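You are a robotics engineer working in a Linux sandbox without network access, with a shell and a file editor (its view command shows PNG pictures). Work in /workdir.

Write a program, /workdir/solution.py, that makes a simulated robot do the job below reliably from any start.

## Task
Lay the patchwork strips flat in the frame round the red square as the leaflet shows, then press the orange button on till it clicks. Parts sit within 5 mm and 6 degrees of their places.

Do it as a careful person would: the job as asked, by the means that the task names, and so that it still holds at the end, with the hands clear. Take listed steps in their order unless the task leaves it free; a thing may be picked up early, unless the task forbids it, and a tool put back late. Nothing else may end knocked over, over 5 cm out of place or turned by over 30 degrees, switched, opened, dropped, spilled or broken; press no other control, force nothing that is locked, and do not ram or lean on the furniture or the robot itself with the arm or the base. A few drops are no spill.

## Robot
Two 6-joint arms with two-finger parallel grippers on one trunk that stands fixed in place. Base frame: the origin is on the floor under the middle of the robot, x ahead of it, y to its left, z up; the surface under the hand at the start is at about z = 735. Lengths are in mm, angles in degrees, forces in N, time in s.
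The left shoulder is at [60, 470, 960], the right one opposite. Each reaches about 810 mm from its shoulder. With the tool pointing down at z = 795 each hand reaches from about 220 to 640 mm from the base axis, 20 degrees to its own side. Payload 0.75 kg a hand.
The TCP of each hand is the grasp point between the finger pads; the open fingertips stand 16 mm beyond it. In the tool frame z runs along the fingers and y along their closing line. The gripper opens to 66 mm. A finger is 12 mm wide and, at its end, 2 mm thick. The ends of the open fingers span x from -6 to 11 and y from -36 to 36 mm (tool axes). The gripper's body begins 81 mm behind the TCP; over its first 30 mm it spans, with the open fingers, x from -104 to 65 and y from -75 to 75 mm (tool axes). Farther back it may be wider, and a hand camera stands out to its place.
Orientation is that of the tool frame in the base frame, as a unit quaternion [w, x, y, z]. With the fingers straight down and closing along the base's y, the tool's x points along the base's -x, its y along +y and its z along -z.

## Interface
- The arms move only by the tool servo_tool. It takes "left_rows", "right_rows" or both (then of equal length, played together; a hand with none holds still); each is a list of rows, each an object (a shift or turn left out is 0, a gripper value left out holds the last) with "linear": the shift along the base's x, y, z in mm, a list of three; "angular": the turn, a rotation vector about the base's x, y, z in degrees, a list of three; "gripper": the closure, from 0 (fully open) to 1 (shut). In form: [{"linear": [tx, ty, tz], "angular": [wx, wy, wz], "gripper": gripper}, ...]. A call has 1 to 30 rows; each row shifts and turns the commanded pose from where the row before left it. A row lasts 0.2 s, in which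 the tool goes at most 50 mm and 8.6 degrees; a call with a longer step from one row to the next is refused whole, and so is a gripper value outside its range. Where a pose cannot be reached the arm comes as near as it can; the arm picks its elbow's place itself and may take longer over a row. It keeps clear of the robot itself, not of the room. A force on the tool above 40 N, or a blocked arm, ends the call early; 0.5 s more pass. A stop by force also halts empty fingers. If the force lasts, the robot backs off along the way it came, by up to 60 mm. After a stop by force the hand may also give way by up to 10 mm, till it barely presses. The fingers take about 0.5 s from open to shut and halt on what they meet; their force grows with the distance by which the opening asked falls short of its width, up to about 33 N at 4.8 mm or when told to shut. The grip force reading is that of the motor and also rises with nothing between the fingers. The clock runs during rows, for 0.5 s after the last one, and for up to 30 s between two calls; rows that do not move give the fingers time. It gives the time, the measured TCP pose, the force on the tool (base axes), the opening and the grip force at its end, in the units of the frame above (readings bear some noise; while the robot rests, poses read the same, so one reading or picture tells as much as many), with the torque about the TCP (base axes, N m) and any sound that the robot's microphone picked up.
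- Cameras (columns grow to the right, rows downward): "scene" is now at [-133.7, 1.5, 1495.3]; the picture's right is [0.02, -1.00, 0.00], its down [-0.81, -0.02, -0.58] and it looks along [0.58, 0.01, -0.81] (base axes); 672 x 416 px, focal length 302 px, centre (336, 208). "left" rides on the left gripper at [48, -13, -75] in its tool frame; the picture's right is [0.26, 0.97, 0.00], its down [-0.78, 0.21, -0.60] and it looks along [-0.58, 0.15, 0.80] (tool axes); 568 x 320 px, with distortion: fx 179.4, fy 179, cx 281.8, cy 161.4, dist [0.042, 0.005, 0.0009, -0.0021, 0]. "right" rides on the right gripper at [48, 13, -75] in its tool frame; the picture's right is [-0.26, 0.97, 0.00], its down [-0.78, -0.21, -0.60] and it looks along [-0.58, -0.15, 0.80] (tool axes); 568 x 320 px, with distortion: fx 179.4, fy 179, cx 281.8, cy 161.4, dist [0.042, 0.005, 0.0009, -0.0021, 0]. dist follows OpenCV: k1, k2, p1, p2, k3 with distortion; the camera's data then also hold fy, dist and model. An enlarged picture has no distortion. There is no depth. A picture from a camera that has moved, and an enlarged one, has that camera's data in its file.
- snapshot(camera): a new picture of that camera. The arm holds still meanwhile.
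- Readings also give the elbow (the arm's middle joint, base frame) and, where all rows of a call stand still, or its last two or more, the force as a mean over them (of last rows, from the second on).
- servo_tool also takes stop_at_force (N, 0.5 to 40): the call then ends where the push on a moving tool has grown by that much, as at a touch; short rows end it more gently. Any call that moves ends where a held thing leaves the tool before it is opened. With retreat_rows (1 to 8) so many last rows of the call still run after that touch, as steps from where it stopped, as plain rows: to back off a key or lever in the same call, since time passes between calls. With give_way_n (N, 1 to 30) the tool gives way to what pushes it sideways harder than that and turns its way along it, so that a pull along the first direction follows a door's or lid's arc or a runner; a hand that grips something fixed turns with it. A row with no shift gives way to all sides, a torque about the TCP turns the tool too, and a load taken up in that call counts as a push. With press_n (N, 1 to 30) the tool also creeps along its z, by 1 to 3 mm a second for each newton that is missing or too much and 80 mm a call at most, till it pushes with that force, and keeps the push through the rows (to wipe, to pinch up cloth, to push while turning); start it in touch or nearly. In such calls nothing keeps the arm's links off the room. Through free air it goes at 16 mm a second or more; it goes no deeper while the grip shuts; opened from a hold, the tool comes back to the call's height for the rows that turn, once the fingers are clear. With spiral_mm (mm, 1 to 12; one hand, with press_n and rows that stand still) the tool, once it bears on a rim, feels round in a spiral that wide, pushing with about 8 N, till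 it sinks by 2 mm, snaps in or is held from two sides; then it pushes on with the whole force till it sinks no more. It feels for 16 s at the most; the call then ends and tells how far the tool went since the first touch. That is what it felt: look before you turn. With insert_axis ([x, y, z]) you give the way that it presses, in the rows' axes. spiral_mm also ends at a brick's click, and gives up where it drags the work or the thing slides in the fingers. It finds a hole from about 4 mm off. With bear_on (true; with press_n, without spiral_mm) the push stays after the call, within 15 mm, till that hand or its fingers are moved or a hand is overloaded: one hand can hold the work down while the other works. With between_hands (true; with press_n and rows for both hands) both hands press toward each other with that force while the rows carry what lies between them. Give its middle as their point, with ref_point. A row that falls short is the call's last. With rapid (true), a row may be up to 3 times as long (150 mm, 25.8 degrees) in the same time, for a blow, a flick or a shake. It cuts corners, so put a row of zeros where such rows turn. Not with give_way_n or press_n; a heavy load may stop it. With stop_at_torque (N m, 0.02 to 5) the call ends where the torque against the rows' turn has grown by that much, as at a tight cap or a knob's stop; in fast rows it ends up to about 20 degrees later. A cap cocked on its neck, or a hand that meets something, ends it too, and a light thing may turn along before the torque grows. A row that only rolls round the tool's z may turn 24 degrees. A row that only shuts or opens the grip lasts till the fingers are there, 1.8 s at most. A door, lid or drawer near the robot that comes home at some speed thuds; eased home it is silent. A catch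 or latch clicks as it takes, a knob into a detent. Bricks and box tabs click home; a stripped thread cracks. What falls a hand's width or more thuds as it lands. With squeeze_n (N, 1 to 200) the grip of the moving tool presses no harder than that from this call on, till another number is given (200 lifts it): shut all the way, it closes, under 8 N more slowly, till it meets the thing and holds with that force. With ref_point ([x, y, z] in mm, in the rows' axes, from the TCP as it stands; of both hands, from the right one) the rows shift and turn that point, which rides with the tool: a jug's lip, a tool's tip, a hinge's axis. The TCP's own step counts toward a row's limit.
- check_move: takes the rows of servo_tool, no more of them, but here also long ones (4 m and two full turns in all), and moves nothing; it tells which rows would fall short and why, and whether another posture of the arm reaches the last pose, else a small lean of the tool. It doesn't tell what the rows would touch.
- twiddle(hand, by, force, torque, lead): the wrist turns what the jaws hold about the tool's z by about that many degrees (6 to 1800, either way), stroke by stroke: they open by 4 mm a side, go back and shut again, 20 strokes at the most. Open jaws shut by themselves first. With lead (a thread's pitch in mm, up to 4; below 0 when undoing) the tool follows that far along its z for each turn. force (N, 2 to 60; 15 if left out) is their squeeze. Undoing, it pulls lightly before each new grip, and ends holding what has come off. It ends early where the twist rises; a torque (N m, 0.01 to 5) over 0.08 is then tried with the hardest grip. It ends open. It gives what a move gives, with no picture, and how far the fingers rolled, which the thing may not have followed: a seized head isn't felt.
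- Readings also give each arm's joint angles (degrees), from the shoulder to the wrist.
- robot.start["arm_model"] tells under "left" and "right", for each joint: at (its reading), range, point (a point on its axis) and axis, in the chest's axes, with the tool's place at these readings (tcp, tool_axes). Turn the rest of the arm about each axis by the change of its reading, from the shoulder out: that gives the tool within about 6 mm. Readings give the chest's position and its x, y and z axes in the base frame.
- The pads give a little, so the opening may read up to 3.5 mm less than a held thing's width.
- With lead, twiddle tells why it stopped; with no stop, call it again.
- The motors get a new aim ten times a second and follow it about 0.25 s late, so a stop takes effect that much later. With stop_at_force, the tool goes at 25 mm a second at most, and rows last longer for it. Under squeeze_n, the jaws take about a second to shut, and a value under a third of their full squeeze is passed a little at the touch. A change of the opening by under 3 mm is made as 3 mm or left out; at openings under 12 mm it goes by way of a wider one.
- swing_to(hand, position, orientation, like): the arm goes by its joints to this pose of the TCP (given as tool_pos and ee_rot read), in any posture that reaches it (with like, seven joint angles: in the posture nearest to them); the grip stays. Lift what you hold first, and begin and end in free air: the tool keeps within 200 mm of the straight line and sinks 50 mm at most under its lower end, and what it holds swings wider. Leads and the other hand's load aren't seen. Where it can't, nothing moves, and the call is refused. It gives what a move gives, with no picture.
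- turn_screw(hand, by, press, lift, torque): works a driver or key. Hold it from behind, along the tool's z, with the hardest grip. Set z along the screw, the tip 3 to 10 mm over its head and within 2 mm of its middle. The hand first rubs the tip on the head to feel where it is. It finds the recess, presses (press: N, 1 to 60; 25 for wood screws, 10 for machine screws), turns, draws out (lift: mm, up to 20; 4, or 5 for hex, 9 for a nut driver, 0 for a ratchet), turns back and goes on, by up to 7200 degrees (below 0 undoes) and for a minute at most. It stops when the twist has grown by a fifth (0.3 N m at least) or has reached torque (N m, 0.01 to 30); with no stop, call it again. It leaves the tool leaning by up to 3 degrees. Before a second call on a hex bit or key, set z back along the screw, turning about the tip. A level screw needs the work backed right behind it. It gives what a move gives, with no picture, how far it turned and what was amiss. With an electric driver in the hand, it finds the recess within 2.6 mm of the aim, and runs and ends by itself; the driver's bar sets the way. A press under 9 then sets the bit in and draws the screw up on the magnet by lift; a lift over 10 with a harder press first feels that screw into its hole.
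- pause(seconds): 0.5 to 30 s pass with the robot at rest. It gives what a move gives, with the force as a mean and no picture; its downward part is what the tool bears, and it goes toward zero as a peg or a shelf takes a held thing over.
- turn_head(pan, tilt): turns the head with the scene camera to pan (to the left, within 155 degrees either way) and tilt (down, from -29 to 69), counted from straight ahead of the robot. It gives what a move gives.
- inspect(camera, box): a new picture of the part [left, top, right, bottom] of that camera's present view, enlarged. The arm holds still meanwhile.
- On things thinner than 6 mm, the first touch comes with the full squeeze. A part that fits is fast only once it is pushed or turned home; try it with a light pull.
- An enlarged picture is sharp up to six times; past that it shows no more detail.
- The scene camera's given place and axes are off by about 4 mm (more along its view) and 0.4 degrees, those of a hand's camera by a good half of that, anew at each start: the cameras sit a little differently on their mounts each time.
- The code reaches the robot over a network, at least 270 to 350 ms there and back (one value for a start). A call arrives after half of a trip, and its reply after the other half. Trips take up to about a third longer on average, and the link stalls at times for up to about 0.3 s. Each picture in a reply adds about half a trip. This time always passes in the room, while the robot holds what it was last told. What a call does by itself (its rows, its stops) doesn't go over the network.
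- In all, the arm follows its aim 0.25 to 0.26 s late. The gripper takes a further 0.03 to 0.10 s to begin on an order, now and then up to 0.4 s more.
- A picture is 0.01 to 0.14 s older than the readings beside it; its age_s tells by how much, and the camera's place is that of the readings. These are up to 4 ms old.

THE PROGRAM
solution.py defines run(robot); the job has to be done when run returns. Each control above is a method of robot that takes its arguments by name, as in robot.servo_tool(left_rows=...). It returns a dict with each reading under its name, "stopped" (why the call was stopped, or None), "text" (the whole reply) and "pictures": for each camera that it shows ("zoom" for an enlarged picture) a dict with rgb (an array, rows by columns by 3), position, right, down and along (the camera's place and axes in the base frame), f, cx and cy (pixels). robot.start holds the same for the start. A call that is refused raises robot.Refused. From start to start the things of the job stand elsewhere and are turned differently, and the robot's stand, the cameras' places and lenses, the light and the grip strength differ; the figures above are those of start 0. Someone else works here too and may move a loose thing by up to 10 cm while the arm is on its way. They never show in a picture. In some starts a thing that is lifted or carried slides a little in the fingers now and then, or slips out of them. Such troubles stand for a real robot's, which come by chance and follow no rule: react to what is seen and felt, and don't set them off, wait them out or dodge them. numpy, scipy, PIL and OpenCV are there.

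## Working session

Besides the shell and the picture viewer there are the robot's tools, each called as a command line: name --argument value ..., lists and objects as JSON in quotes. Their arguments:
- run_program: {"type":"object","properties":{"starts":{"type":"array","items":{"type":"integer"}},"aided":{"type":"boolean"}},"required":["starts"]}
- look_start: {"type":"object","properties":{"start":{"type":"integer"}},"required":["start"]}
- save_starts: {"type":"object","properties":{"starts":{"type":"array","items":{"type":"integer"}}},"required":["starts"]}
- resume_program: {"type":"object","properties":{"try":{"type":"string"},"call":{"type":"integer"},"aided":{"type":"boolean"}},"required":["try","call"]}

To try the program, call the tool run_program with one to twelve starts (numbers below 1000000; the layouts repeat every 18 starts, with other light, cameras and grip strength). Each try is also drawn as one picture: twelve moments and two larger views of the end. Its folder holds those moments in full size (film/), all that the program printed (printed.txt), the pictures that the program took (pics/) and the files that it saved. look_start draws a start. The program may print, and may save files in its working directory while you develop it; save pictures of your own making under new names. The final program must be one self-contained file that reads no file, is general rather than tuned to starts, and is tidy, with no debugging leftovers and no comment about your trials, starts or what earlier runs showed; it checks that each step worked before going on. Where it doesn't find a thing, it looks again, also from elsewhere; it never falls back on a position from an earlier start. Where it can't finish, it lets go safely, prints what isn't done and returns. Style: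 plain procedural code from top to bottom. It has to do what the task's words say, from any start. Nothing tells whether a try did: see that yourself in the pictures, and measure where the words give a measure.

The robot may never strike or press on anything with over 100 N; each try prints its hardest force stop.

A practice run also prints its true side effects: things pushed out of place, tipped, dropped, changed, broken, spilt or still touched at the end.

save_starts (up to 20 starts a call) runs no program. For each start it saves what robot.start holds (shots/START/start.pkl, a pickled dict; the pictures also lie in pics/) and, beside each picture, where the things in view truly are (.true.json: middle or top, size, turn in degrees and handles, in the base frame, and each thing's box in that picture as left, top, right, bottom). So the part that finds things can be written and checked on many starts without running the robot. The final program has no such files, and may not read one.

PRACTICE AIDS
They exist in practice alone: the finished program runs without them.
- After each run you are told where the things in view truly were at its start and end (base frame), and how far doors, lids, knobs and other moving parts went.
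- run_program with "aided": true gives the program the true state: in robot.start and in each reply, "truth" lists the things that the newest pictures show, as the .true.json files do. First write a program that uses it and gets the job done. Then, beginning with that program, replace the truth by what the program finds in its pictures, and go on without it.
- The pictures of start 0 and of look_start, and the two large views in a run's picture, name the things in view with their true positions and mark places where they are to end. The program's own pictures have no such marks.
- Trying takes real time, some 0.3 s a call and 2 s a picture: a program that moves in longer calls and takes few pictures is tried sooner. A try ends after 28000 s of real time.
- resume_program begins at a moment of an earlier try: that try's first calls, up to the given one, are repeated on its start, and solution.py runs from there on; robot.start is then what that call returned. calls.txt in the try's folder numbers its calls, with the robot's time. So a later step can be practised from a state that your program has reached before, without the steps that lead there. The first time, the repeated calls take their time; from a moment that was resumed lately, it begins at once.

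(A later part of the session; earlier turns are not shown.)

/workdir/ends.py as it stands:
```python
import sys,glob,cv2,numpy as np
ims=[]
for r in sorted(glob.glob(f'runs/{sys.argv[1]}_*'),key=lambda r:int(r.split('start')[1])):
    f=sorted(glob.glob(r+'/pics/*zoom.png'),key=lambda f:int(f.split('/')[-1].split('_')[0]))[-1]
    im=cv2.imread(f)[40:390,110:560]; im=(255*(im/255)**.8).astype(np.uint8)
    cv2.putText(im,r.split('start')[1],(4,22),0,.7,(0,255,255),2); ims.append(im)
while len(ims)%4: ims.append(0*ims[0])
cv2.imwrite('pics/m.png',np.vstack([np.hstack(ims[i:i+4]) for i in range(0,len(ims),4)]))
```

run_program --starts '[1014,1017]' --aided true

```text
start 1014: the program ran to its end; ended at 2409 s after 1191 calls; force stops 0; side effects: none; picture: runs/045_start1014/film.png
truly, at the start (base frame, mm): patchwork frame middle [517.0, -45.0, 755.0], turned -90.0 degrees; red centre square middle [348.0, -139.0, 749.0], turned -104.0 degrees; yellow patchwork strip middle [322.0, 206.0, 749.0], turned -103.0 degrees; pink patchwork strip middle [429.0, -210.0, 749.0], turned -50.0 degrees; teal patchwork strip middle [547.0, 366.0, 749.0], turned -158.0 degrees; blue patchwork strip middle [625.0, 156.0, 749.0], turned 168.0 degrees; cream patchwork strip middle [318.0, -431.0, 749.0], turned -24.0 degrees; yellow patchwork strip middle [398.0, 349.0, 749.0], turned 13.0 degrees; green patchwork strip middle [508.0, -463.0, 749.0], turned 143.0 degrees; purple patchwork strip middle [481.0, -262.0, 749.0], turned -93.0 degrees; pink patchwork strip middle [478.0, 303.0, 749.0], turned 92.0 degrees; white patchwork strip middle [364.0, -265.0, 749.0], turned -90.0 degrees; blue patchwork strip middle [647.0, 287.0, 749.0], turned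 -157.0 degrees; teal patchwork strip middle [554.0, 184.0, 749.0], turned -90.0 degrees; yellow patchwork strip middle [440.0, -369.0, 749.0], turned -89.0 degrees; cream patchwork strip middle [372.0, 488.0, 743.0], turned -139.0 degrees
truly, at the end (base frame, mm): patchwork frame middle [512.0, -36.0, 755.0], turned -90.0 degrees; red centre square middle [512.0, -36.0, 756.0], turned -90.0 degrees; yellow patchwork strip middle [542.0, -36.0, 756.0], turned -90.0 degrees; pink patchwork strip middle [520.0, -66.0, 756.0], turned 0.0 degrees; teal patchwork strip middle [481.0, -46.0, 756.0], turned -90.0 degrees; blue patchwork strip middle [511.0, -6.0, 756.0], turned -180.0 degrees; cream patchwork strip middle [561.0, -37.0, 756.0], turned -90.0 degrees; yellow patchwork strip middle [521.0, -86.0, 756.0], turned 180.0 degrees; green patchwork strip middle [461.0, -46.0, 756.0], turned -90.0 degrees; purple patchwork strip middle [511.0, 14.0, 756.0], turned 0.0 degrees; pink patchwork strip middle [581.0, -37.0, 756.0], turned 90.0 degrees; white patchwork strip middle [521.0, -106.0, 756.0], turned 0.0 degrees; blue patchwork strip middle [442.0, -46.0, 756.0], turned 90.0 degrees; teal patchwork strip middle [512.0, 34.0, 756.0], turned 0.0 degrees; yellow patchwork strip middle [601.0, -37.0, 756.0], turned 90.0 degrees; cream patchwork strip middle [522.0, -126.0, 756.0], turned 0.0 degrees
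Looking again: the hand has come down on something
Looking again: the yellow 100 mm strip lies otherwise than it seemed
Done: the strips lie in the frame and the button has clicked on.
calls 1191 real 2532 cpu 367

start 1017: the program ran to its end; ended at 2035 s after 985 calls; force stops 0; side effects: none; picture: runs/045_start1017/film.png
truly, at the start (base frame, mm): patchwork frame middle [560.0, -10.0, 755.0], turned -90.0 degrees; red centre square middle [368.0, -11.0, 749.0], turned 5.0 degrees; yellow patchwork strip middle [353.0, 66.0, 749.0], turned -127.0 degrees; pink patchwork strip middle [527.0, -185.0, 749.0], turned 109.0 degrees; teal patchwork strip middle [655.0, 446.0, 743.0], turned 176.0 degrees; blue patchwork strip middle [658.0, 180.0, 749.0], turned -88.0 degrees; cream patchwork strip middle [423.0, -420.0, 749.0], turned 80.0 degrees; yellow patchwork strip middle [376.0, 337.0, 749.0], turned 91.0 degrees; green patchwork strip middle [592.0, -459.0, 748.0], turned 21.0 degrees; purple patchwork strip middle [624.0, -388.0, 749.0], turned -166.0 degrees; pink patchwork strip middle [353.0, 164.0, 749.0], turned 87.0 degrees; white patchwork strip middle [397.0, -278.0, 749.0], turned -60.0 degrees; blue patchwork strip middle [712.0, 349.0, 748.0], turned -179.0 degrees; teal patchwork strip middle [687.0, 263.0, 749.0], turned -170.0 degrees; yellow patchwork strip middle [484.0, -334.0, 749.0], turned -89.0 degrees; cream patchwork strip middle [537.0, 304.0, 749.0], turned -89.0 degrees
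truly, at the end (base frame, mm): patchwork frame middle [557.0, -3.0, 755.0], turned -90.0 degrees; red centre square middle [557.0, -3.0, 756.0], turned -90.0 degrees; yellow patchwork strip middle [587.0, -3.0, 756.0], turned -90.0 degrees; pink patchwork strip middle [566.0, -33.0, 756.0], turned 0.0 degrees; teal patchwork strip middle [526.0, -13.0, 756.0], turned 90.0 degrees; blue patchwork strip middle [556.0, 27.0, 756.0], turned 0.0 degrees; cream patchwork strip middle [606.0, -3.0, 756.0], turned 90.0 degrees; yellow patchwork strip middle [566.0, -53.0, 756.0], turned 0.0 degrees; green patchwork strip middle [506.0, -13.0, 756.0], turned -90.0 degrees; purple patchwork strip middle [556.0, 47.0, 756.0], turned -180.0 degrees; pink patchwork strip middle [626.0, -4.0, 756.0], turned 90.0 degrees; white patchwork strip middle [567.0, -73.0, 756.0], turned 0.0 degrees; blue patchwork strip middle [487.0, -13.0, 756.0], turned 90.0 degrees; teal patchwork strip middle [556.0, 67.0, 756.0], turned -180.0 degrees; yellow patchwork strip middle [646.0, -4.0, 756.0], turned -90.0 degrees; cream patchwork strip middle [567.0, -93.0, 756.0], turned 180.0 degrees
Looking again: the hand does not get where it should
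Looking again: the hand does not get where it should
Looking again: the purple 180 mm strip lies otherwise than it seemed
Looking again: the orange button lies otherwise than it seemed
Looking again: the orange button lies otherwise than it seemed
Done: the strips lie in the frame and the button has clicked on.
calls 985 real 2124 cpu 314
```

```bash
cd /workdir && cp final_v1.py solution.py; for s in 1014 1017; do echo == $s; grep -E "PLAN|PUSH|SHOVE" runs/045_start$s/notes.txt | awk '{print $3,$4}' | sort | uniq -c | sort -rn | head -4 | tr '\n' ';'; echo; grep -E "PLAN|PUSH|SHOVE|SLIDE|SETB|ROOM" runs/045_start$s/notes.txt | grep -B2 SETB | cut -c1-150; done
```

```text
== 1014
      5 yellow 40;      4 teal 60;      4 pink 60;      3 yellow 100;
227 PLAN teal 60 mm strip left frame cost 0.2 direct 0.2 grip [ -7.5 180.   21. ] slant 0 roll 0 [378.9 -51. ]
282 PLAN red square left mat cost 10.92 direct 35.98 grip [ -3. 180.   0.] slant -24 roll 0 [363.9 138.5]
292 SETBACK the hand has come down on something
--
626 PLAN cream 80 mm strip right frame cost 0.06 direct 0.06 grip [ -6.1 180.   14. ] slant 0 roll 0 [461.5 -41.9]
660 PLAN yellow 100 mm strip left mat cost 4.89 direct inf grip [4.6 0.  7. ] slant 0 roll 0 [344.2 160.8]
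663 SETBACK the yellow 100 mm strip lies otherwise than it seemed
== 1017
      3 purple 120;      3 orange button;      2 yellow 40;      2 yellow 100;
478 PLAN green 100 mm strip right frame cost 0.01 direct 0.01 grip [4.6 0.  7. ] slant 0 roll 0 [401.6 -27.9]
512 PLAN purple 120 mm strip right frame cost 1.92 direct 1.92 grip [-20.8 180.   28. ] slant 0 roll 0 [452.3  31.4]
531 SETBACK the hand does not get where it should
540 PLAN purple 120 mm strip right frame cost 3.7 direct 3.7 grip [-20.8 180.   28. ] slant 0 roll 0 [452.3  31.5]
560 SETBACK the hand does not get where it should
--
810 PLAN cream 180 mm strip right frame cost 0.05 direct 0.05 grip [ -6.1 180.   14. ] slant 0 roll 0 [ 460.7 -108.9]
844 PLAN purple 180 mm strip right mat cost 2.85 direct inf grip [ 6.1  0.  14. ] slant 0 roll 0 [ 587.4 -314.2]
847 SETBACK the purple 180 mm strip lies otherwise than it seemed
--
886 PLAN green 200 mm strip left frame cost -0.03 direct -0.03 grip [4.6 0.  7. ] slant 0 roll 0 [452.8  71.6]
917 PLAN orange button left frame cost 0.51 direct 0.51 grip [ 6.1  0.  14. ] slant 0 roll 0 [451.7 -18.6]
920 SETBACK the orange button lies otherwise than it seemed
925 PLAN orange button left mat cost 6.75 direct inf grip [3. 0. 0.] slant -8 roll 0 [439.5 227.3]
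928 SETBACK the orange button lies otherwise than it seemed
```

```bash
cd /workdir && awk '$1>=258 && $1<=480' runs/045_start1014/notes.txt | grep -E "PLAN|PUSH|SHOVE|SLIDE|SETB|ROOM|found|ROUND|AFTER|weak|wide|rival|shut|slid" | cut -c1-200 | head -48
```

```text
258   wide yellow 40 mm strip 0.76 [ 3.3  3.3  0.   0.   0.  10.5] ERR [-0.5  0.2  0. ] yaw -0.6 tilt 0/0
258   wide red square 0.81 [ 0.   0.6  0.   0.   0.  13.5] ERR [-0.9  0.   0. ] yaw -0.3 tilt 0/0
258 AFTER teal 60 mm strip False [ 4.7 -0.4  0.9  0. ] 0.9
261 ROUND frame [410.7 -40.9] -0.34 re40(-0.5 0.0 16.1d) ye40(2.5 4.4 11.9d) pi60(0.4 -1.8 5.1d) te60(-4.3 -0.8 1.7d)
279 AFTER red square False [3.8 3.5 4.1 0. ] 0.64
282 ROUND frame [410.7 -40.9] -0.36 re40(-0.4 0.1 14.4d) ye40(2.5 4.3 11.9d) pi60(0.5 -1.7 5.3d) te60(-4.2 -0.7 1.8d)
282 PLAN red square left mat cost 10.92 direct 35.98 grip [ -3. 180.   0.] slant -24 roll 0 [363.9 138.5]
292 SETBACK the hand has come down on something
297 ROUND frame [410.7 -40.8] -0.35 re40(-0.3 -0.2 15.4d) ye40(2.5 4.3 11.9d) pi60(0.5 -1.8 5.3d) te60(-4.3 -0.8 1.8d)
313 AFTER red square False [3.6 3.4 3.8 0. ] 0.66
316 ROUND frame [410.8 -40.8] -0.34 re40(-0.4 0.1 13.5d)![1. 0. 0.] ye40(2.5 4.2 11.9d) pi60(0.5 -1.8 5.3d) te60(-4.3 -0.8 1.7d)
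332 AFTER red square True [1.3 1.5 1.4 0. ] 0.77
335 ROUND frame [410.8 -40.7] -0.35 re40(-0.2 0.0 4.6d) ye40(2.6 4.0 12.0d) pi60(0.5 -1.8 5.2d) te60(-4.2 -0.7 1.8d)
335 PUSH teal 60 mm strip 0 [ 5.1 -0.5  1.   0. ]
351 AFTER teal 60 mm strip True [ 0.1  0.3 -0.1  0. ] 0.89
354 ROUND frame [410.8 -40.7] -0.34 re40(-0.2 -0.6 2.3d) ye40(2.6 4.2 11.9d) pi60(0.7 -1.8 5.3d) te60(0.1 0.2 1.0d)
354 PUSH yellow 40 mm strip 0 [ 6.2 -2.9  5.5  0. ]
372 AFTER yellow 40 mm strip False [ 0.8 -4.9  5.7  0. ] 0.89
375 ROUND frame [410.8 -40.7] -0.35 re40(-0.7 -0.4 3.1d) ye40(-0.2 5.4 3.1d) pi60(0.6 -1.8 5.3d) te60(-1.0 0.1 2.6d)
375 PUSH yellow 40 mm strip 2 [ 0.8 -5.   5.8  0. ]
391 AFTER yellow 40 mm strip True [ 0.4 -2.9  3.7  0. ] 0.89
394 ROUND frame [410.8 -40.7] -0.34 re40(-0.3 -0.4 3.5d) ye40(-0.3 3.2 3.3d) pi60(0.6 -1.8 5.3d) te60(-1.0 0.1 2.8d)
394 PLAN blue 80 mm strip left frame cost 0.65 direct 0.65 grip [20.8  0.  28. ] slant 0 roll 0 [411.  -10.7]
404   shut 18.4 depth 7.55
422   wide teal 60 mm strip 0.67 [-15.7  -6.1   0.    0.    0.   23.7] ERR [-2.3 -0.   0. ] yaw -1.8 tilt 0/0
422   wide pink 60 mm strip 0.81 [ 1.2 -2.9  0.   0.   0.   5.2] ERR [-1.  0.  0.] yaw 0.2 tilt 0/0
422   wide yellow 40 mm strip 0.81 [ 4.1 -2.   0.   0.   0.  12.4] ERR [-0.8 -0.2  0. ] yaw -0.7 tilt 0/0
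422   wide red square 0.77 [ 0.2 -0.3  0.   0.   0.  14.2] ERR [-0.6  0.1  0. ] yaw -0.6 tilt 0/0
422 AFTER blue 80 mm strip False [10.5 -1.9  3.4  0. ] 0.76
425   found teal 60 mm strip [366.1 -57.4 756. ] True 0.84 [1.3] ERR [-0.7  0.3  0. ] yaw 0.2 tilt 0/0
425 ROUND frame [411.3 -41.9] -0.32 re40(-0.2 -0.7 17.9d) ye40(3.6 1.3 15.9d) pi60(1.8 -4.8 10.6d) bl80(-2.9 5.7 8.1d)
425 PLAN teal 60 mm strip right mat cost 3.44 direct inf grip [4.6 0.  7. ] slant 0 roll 0 [ 570.1 -286. ]
433   shut 18.4 depth 11.7
448 AFTER teal 60 mm strip False True 0.75
453 ROUND frame [411.3 -41.9] -0.32 re40(-0.1 -0.7 17.7d) ye40(3.6 1.2 16.2d) pi60(2.0 -4.9 10.7d) bl80(-2.9 5.7 8.2d)
470 AFTER red square False [3.7 3.5 3.6 0. ] 0.84
473 ROUND frame [411.3 -41.8] -0.32 re40(-0.2 0.1 12.8d) ye40(3.6 1.4 16.4d) pi60(2.2 -4.8 10.8d) bl80(-2.9 5.7 8.2d)
```

```bash
cd /workdir && awk '($1>=224 && $1<=257) || ($1>=404 && $1<=421)' runs/045_start1014/notes.txt | grep -E "ROUND| > |shut|miss" | cut -c1-170 | tail -42; awk '$1>473 && $1<=630' runs/045_start1014/notes.txt | grep -E "PLAN|PUSH|SQUARE" | cut -c1-70
```

```text
227 ROUND frame [408.9 -41.1] -0.32 re40(-0.7 -0.7 2.5d) ye40(-0.5 1.0 1.2d)![1.  2.2 0. ] pi60(-0.2 -0.4 2.5d)![ 1.2 -0.9  0. ]
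231       miss [-0.3 -1.1 -0.7  0.   0.2  0.2] -0.7
234       miss [-0.9 -1.1  0.5 -0.2 -0.1 -0.1] -1.0
235   shut 18.4 depth 6.36
241       miss [-0.6  1.9 -5.1  0.4  0.6 -0.2] 0.0
242       miss [ 0.4  1.6 -4.2  0.2  0.  -0. ] -2.2
243       miss [-0.2 -1.2  0.2  0.  -0.1  0.2] -1.0
246       miss [ 0.6  0.4  2.3 -0.1 -0.3 -0.2] -1.8
247       miss [ 0.  -0.1  2.1 -0.2  0.1  0.3] -1.0
248       miss [-0.5  1.4 -0.2  0.2  0.1 -0.1] -1.6
248    > low 8.5 think [ 1.4 13.1  8.2] true [-0.3 12.9  8. ] yaw 0.4 tilt 2 F [-2.5  2.4 -1.6]
249       miss [-3.3  1.1 -0.4  0.3  0.2  0. ] -0.7
249    > snug think [ 1.1 -0.2  8. ] true [-0.2  0.9  8. ] yaw 0.4 tilt 2 F [ 0.1 -1.2 -0.7]
250       miss [-0.2  0.5 -0.3  0.   0.   0.1] -1.0
250    > easy think [0.5 0.8 7.1] true [-1.2  1.9  7. ] yaw 0.4 tilt 2 F [-1.5  1.7 -1. ]
251    > free true [-1.2  3.9  0. ] yaw 2.4 tilt 0 F [ 5.4 -7.6  0. ]
404   shut 18.4 depth 7.55
409       miss [ 1.3  1.3 -0.5  0.  -0.3  0.3] -2.0
412       miss [-1.1  1.   0.4 -0.1 -0.2  0.1] -2.0
412    > low 9.0 think [-1.1 13.5  9.4] true [ 0.8 12.   9. ] yaw 0.3 tilt 0 F [-3.3  7.7 -2. ]
413       miss [ 0.5  3.7 -1.5  0.5 -0.2  0.3] -1.5
413    > snug think [0.6 0.4 7.5] true [0.9 0.  7. ] yaw 0.3 tilt 0 F [-2.2  3.7 -1.5]
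414       miss [-0.1  0.7 -1.   0.1 -0.1 -0.2] -2.6
414    > easy think [-0.1  1.6  7. ] true [0.9 1.  7. ] yaw 0.3 tilt 0 F [ 2.9 -6.5 -2.6]
415    > free true [-2.2  6.   0. ] yaw 8.3 tilt 0 F [-1.   1.3  0.3]
496 PUSH blue 80 mm strip 0 [11.2 -2.1  3.7  0. ]
515 PUSH pink 60 mm strip 0 [10.5 -1.1  3.  -0. ]
536 PUSH pink 60 mm strip 2 [-0.2 -4.1  4.4  0. ]
557 PUSH yellow 40 mm strip 0 [ 9.1 -0.8  3.6  0. ]
577 PLAN teal 60 mm strip right frame cost 0.25 direct 0.25 grip [18.1
606 PUSH pink 60 mm strip 2 [ 0.4 -5.5  5.9  0. ]
626 PLAN cream 80 mm strip right frame cost 0.06 direct 0.06 grip [ -6
```

```bash
cd /workdir && cmp solution.py runs/044_start1014/solution.py && cmp solution.py runs/043_start1000/solution.py && echo identical && python3 lint.py | head -1
```

```text
identical
unused top run
```

run_program --starts '[27182,31415,141421,577215]' --aided false

```text
start 27182: the program ran to its end; ended at 1700 s after 867 calls; force stops 0; side effects: none; picture: runs/046_start27182/film.png
truly, at the start (base frame, mm): patchwork frame middle [510.0, -10.0, 755.0], turned -90.0 degrees; red centre square middle [343.0, -70.0, 749.0], turned -78.0 degrees; yellow patchwork strip middle [303.0, -6.0, 749.0], turned -168.0 degrees; pink patchwork strip middle [308.0, -146.0, 749.0], turned -118.0 degrees; teal patchwork strip middle [548.0, 364.0, 749.0], turned -92.0 degrees; blue patchwork strip middle [623.0, 157.0, 749.0], turned 54.0 degrees; cream patchwork strip middle [337.0, -414.0, 749.0], turned -82.0 degrees; yellow patchwork strip middle [377.0, 413.0, 749.0], turned -137.0 degrees; green patchwork strip middle [518.0, -364.0, 749.0], turned -93.0 degrees; purple patchwork strip middle [513.0, -220.0, 749.0], turned -88.0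 degrees; pink patchwork strip middle [325.0, 165.0, 749.0], turned -86.0 degrees; white patchwork strip middle [358.0, -275.0, 749.0], turned -74.0 degrees; blue patchwork strip middle [638.0, 341.0, 749.0], turned -113.0 degrees; teal patchwork strip middle [546.0, 220.0, 749.0], turned -90.0 degrees; yellow patchwork strip middle [434.0, -334.0, 749.0], turned -89.0 degrees; cream patchwork strip middle [487.0, 304.0, 749.0], turned -89.0 degrees
truly, at the end (base frame, mm): patchwork frame middle [502.0, -64.0, 755.0], turned -91.0 degrees; red centre square middle [502.0, -64.0, 756.0], turned 179.0 degrees; yellow patchwork strip middle [531.0, -65.0, 756.0], turned 89.0 degrees; pink patchwork strip middle [510.0, -94.0, 756.0], turned -1.0 degrees; teal patchwork strip middle [470.0, -73.0, 756.0], turned -91.0 degrees; blue patchwork strip middle [501.0, -34.0, 756.0], turned 179.0 degrees; cream patchwork strip middle [551.0, -65.0, 756.0], turned 89.0 degrees; yellow patchwork strip middle [510.0, -114.0, 756.0], turned -1.0 degrees; green patchwork strip middle [451.0, -73.0, 756.0], turned -91.0 degrees; purple patchwork strip middle [502.0, -14.0, 756.0], turned -1.0 degrees; pink patchwork strip middle [571.0, -66.0, 756.0], turned -91.0 degrees; white patchwork strip middle [510.0, -134.0, 756.0], turned -1.0 degrees; blue patchwork strip middle [431.0, -73.0, 756.0], turned 89.0 degrees; teal patchwork strip middle [503.0, 6.0, 756.0], turned -1.0 degrees; yellow patchwork strip middle [591.0, -66.0, 756.0], turned 89.0 degrees; cream patchwork strip middle [510.0, -155.0, 756.0], turned -1.0 degrees
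Looking again: the frame is not where it was
Done: the strips lie in the frame and the button has clicked on.

start 31415: the program ran to its end; ended at 1581 s after 813 calls; force stops 0; side effects: none; picture: runs/046_start31415/film.png
truly, at the start (base frame, mm): patchwork frame middle [461.0, -52.0, 755.0], turned -89.0 degrees; red centre square middle [295.0, -114.0, 749.0], turned -77.0 degrees; yellow patchwork strip middle [286.0, -11.0, 749.0], turned -130.0 degrees; pink patchwork strip middle [358.0, -212.0, 749.0], turned 156.0 degrees; teal patchwork strip middle [506.0, 347.0, 749.0], turned 177.0 degrees; blue patchwork strip middle [557.0, 139.0, 749.0], turned -87.0 degrees; cream patchwork strip middle [327.0, -375.0, 749.0], turned 125.0 degrees; yellow patchwork strip middle [304.0, 355.0, 749.0], turned -155.0 degrees; green patchwork strip middle [351.0, -512.0, 746.0], turned 171.0 degrees; purple patchwork strip middle [466.0, -262.0, 749.0], turned -87.0 degrees; pink patchwork strip middle [300.0, 156.0, 749.0], turned -89.0 degrees; white patchwork strip middle [280.0, -221.0, 749.0], turned -70.0 degrees; blue patchwork strip middle [559.0, 283.0, 749.0], turned -89.0 degrees; teal patchwork strip middle [494.0, 178.0, 749.0], turned -89.0 degrees; yellow patchwork strip middle [420.0, -372.0, 749.0], turned 85.0 degrees; cream patchwork strip middle [417.0, 369.0, 749.0], turned 98.0 degrees
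truly, at the end (base frame, mm): patchwork frame middle [451.0, -46.0, 755.0], turned -90.0 degrees; red centre square middle [451.0, -46.0, 756.0], turned 0.0 degrees; yellow patchwork strip middle [481.0, -46.0, 756.0], turned 90.0 degrees; pink patchwork strip middle [460.0, -76.0, 756.0], turned -180.0 degrees; teal patchwork strip middle [420.0, -56.0, 756.0], turned -90.0 degrees; blue patchwork strip middle [450.0, -17.0, 756.0], turned 0.0 degrees; cream patchwork strip middle [500.0, -47.0, 756.0], turned 90.0 degrees; yellow patchwork strip middle [460.0, -97.0, 756.0], turned 0.0 degrees; green patchwork strip middle [400.0, -57.0, 756.0], turned -90.0 degrees; purple patchwork strip middle [450.0, 3.0, 756.0], turned 0.0 degrees; pink patchwork strip middle [520.0, -47.0, 756.0], turned -90.0 degrees; white patchwork strip middle [461.0, -117.0, 756.0], turned 0.0 degrees; blue patchwork strip middle [381.0, -57.0, 756.0], turned -90.0 degrees; teal patchwork strip middle [450.0, 23.0, 756.0], turned 1.0 degrees; yellow patchwork strip middle [540.0, -46.0, 756.0], turned -90.0 degrees; cream patchwork strip middle [461.0, -137.0, 756.0], turned -180.0 degrees
Done: the strips lie in the frame and the button has clicked on.

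start 141421: the program ran to its end; ended at 1676 s after 831 calls; force stops 0; side effects: none; picture: runs/046_start141421/film.png
truly, at the start (base frame, mm): patchwork frame middle [515.0, -21.0, 755.0], turned -90.0 degrees; red centre square middle [347.0, -58.0, 749.0], turned 68.0 degrees; yellow patchwork strip middle [555.0, 369.0, 749.0], turned -33.0 degrees; pink patchwork strip middle [459.0, -168.0, 749.0], turned -4.0 degrees; teal patchwork strip middle [415.0, 418.0, 749.0], turned -143.0 degrees; blue patchwork strip middle [616.0, 233.0, 749.0], turned 138.0 degrees; cream patchwork strip middle [424.0, -443.0, 749.0], turned -52.0 degrees; yellow patchwork strip middle [345.0, 319.0, 749.0], turned -144.0 degrees; green patchwork strip middle [314.0, -378.0, 749.0], turned -71.0 degrees; purple patchwork strip middle [519.0, -231.0, 749.0], turned -87.0 degrees; pink patchwork strip middle [364.0, 136.0, 749.0], turned 87.0 degrees; white patchwork strip middle [345.0, -207.0, 749.0], turned 92.0 degrees; blue patchwork strip middle [656.0, 336.0, 749.0], turned 41.0 degrees; teal patchwork strip middle [549.0, 210.0, 749.0], turned -90.0 degrees; yellow patchwork strip middle [448.0, -299.0, 749.0], turned 100.0 degrees; cream patchwork strip middle [490.0, 293.0, 749.0], turned -89.0 degrees
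truly, at the end (base frame, mm): patchwork frame middle [511.0, -16.0, 755.0], turned -90.0 degrees; red centre square middle [511.0, -16.0, 756.0], turned -90.0 degrees; yellow patchwork strip middle [541.0, -16.0, 756.0], turned -90.0 degrees; pink patchwork strip middle [520.0, -46.0, 756.0], turned -180.0 degrees; teal patchwork strip middle [480.0, -26.0, 756.0], turned -90.0 degrees; blue patchwork strip middle [510.0, 14.0, 756.0], turned -180.0 degrees; cream patchwork strip middle [560.0, -16.0, 756.0], turned -90.0 degrees; yellow patchwork strip middle [520.0, -66.0, 756.0], turned 180.0 degrees; green patchwork strip middle [460.0, -26.0, 756.0], turned 90.0 degrees; purple patchwork strip middle [510.0, 34.0, 756.0], turned -180.0 degrees; pink patchwork strip middle [580.0, -16.0, 756.0], turned 90.0 degrees; white patchwork strip middle [521.0, -86.0, 756.0], turned 180.0 degrees; blue patchwork strip middle [441.0, -27.0, 756.0], turned -90.0 degrees; teal patchwork strip middle [510.0, 53.0, 756.0], turned 0.0 degrees; yellow patchwork strip middle [600.0, -16.0, 756.0], turned -90.0 degrees; cream patchwork strip middle [521.0, -106.0, 756.0], turned 0.0 degrees
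Looking again: the teal 60 mm strip lies otherwise than it seemed
Looking again: the blue 140 mm strip lies otherwise than it seemed
Done: the strips lie in the frame and the button has clicked on.

start 577215: the program ran to its end; ended at 2004 s after 968 calls; force stops 0; side effects: none; picture: runs/046_start577215/film.png
truly, at the start (base frame, mm): patchwork frame middle [560.0, -10.0, 755.0], turned -90.0 degrees; red centre square middle [368.0, -11.0, 749.0], turned 5.0 degrees; yellow patchwork strip middle [353.0, 66.0, 749.0], turned -127.0 degrees; pink patchwork strip middle [527.0, -185.0, 749.0], turned 109.0 degrees; teal patchwork strip middle [655.0, 446.0, 743.0], turned 176.0 degrees; blue patchwork strip middle [658.0, 180.0, 749.0], turned -88.0 degrees; cream patchwork strip middle [423.0, -420.0, 749.0], turned 80.0 degrees; yellow patchwork strip middle [376.0, 337.0, 749.0], turned 91.0 degrees; green patchwork strip middle [592.0, -459.0, 748.0], turned 21.0 degrees; purple patchwork strip middle [624.0, -388.0, 749.0], turned -166.0 degrees; pink patchwork strip middle [353.0, 164.0, 749.0], turned 87.0 degrees; white patchwork strip middle [397.0, -278.0, 749.0], turned -60.0 degrees; blue patchwork strip middle [712.0, 349.0, 748.0], turned -179.0 degrees; teal patchwork strip middle [687.0, 263.0, 749.0], turned -170.0 degrees; yellow patchwork strip middle [484.0, -334.0, 749.0], turned -89.0 degrees; cream patchwork strip middle [537.0, 304.0, 749.0], turned -89.0 degrees
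truly, at the end (base frame, mm): patchwork frame middle [553.0, -16.0, 755.0], turned -92.0 degrees; red centre square middle [553.0, -16.0, 756.0], turned 177.0 degrees; yellow patchwork strip middle [582.0, -17.0, 756.0], turned -93.0 degrees; pink patchwork strip middle [560.0, -46.0, 756.0], turned -2.0 degrees; teal patchwork strip middle [521.0, -24.0, 756.0], turned 88.0 degrees; blue patchwork strip middle [553.0, 14.0, 756.0], turned -2.0 degrees; cream patchwork strip middle [602.0, -18.0, 756.0], turned -93.0 degrees; yellow patchwork strip middle [560.0, -66.0, 756.0], turned 177.0 degrees; green patchwork strip middle [502.0, -24.0, 756.0], turned -92.0 degrees; purple patchwork strip middle [554.0, 34.0, 756.0], turned 178.0 degrees; pink patchwork strip middle [621.0, -19.0, 756.0], turned -93.0 degrees; white patchwork strip middle [559.0, -86.0, 756.0], turned -3.0 degrees; blue patchwork strip middle [482.0, -23.0, 756.0], turned 88.0 degrees; teal patchwork strip middle [555.0, 54.0, 756.0], turned 178.0 degrees; yellow patchwork strip middle [642.0, -20.0, 756.0], turned 88.0 degrees; cream patchwork strip middle [559.0, -106.0, 756.0], turned 178.0 degrees
Looking again: the teal 60 mm strip is not where it should be
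Done: the strips lie in the frame and the button has clicked on.
```

```bash
cd /workdir && python3 ends.py 046; grep -l "Looking again" runs/04[346]_*/printed.txt | wc -l; grep -l "^Done" runs/04[346]_*/printed.txt | wc -l; grep -c -E "slipped|not in the fingers" runs/04[346]_*/printed.txt | grep -vc ":0"
```

```text
21
28
0
```

View /workdir/pics/m.png

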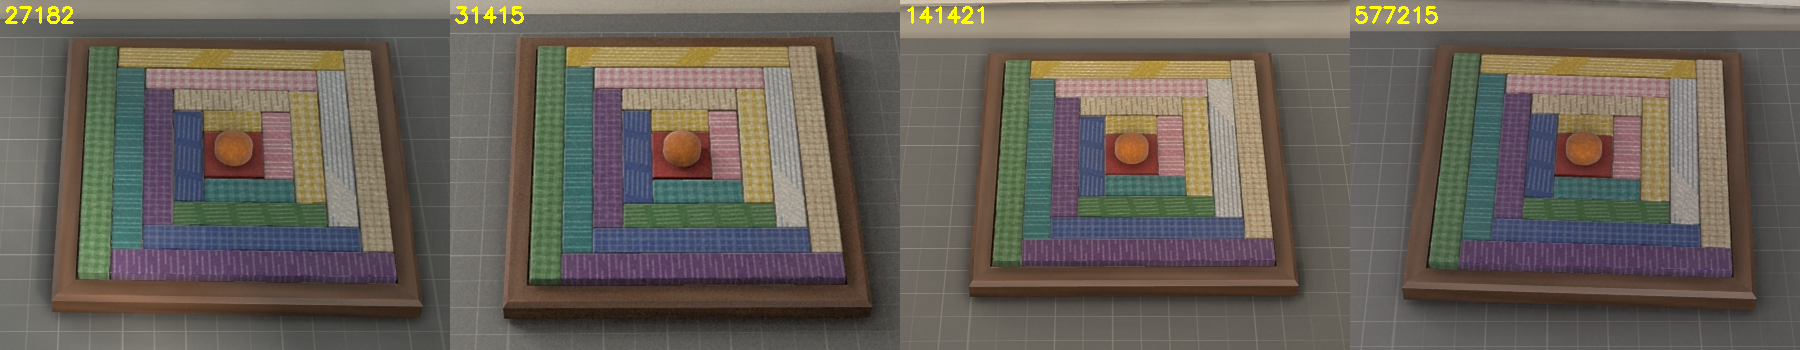

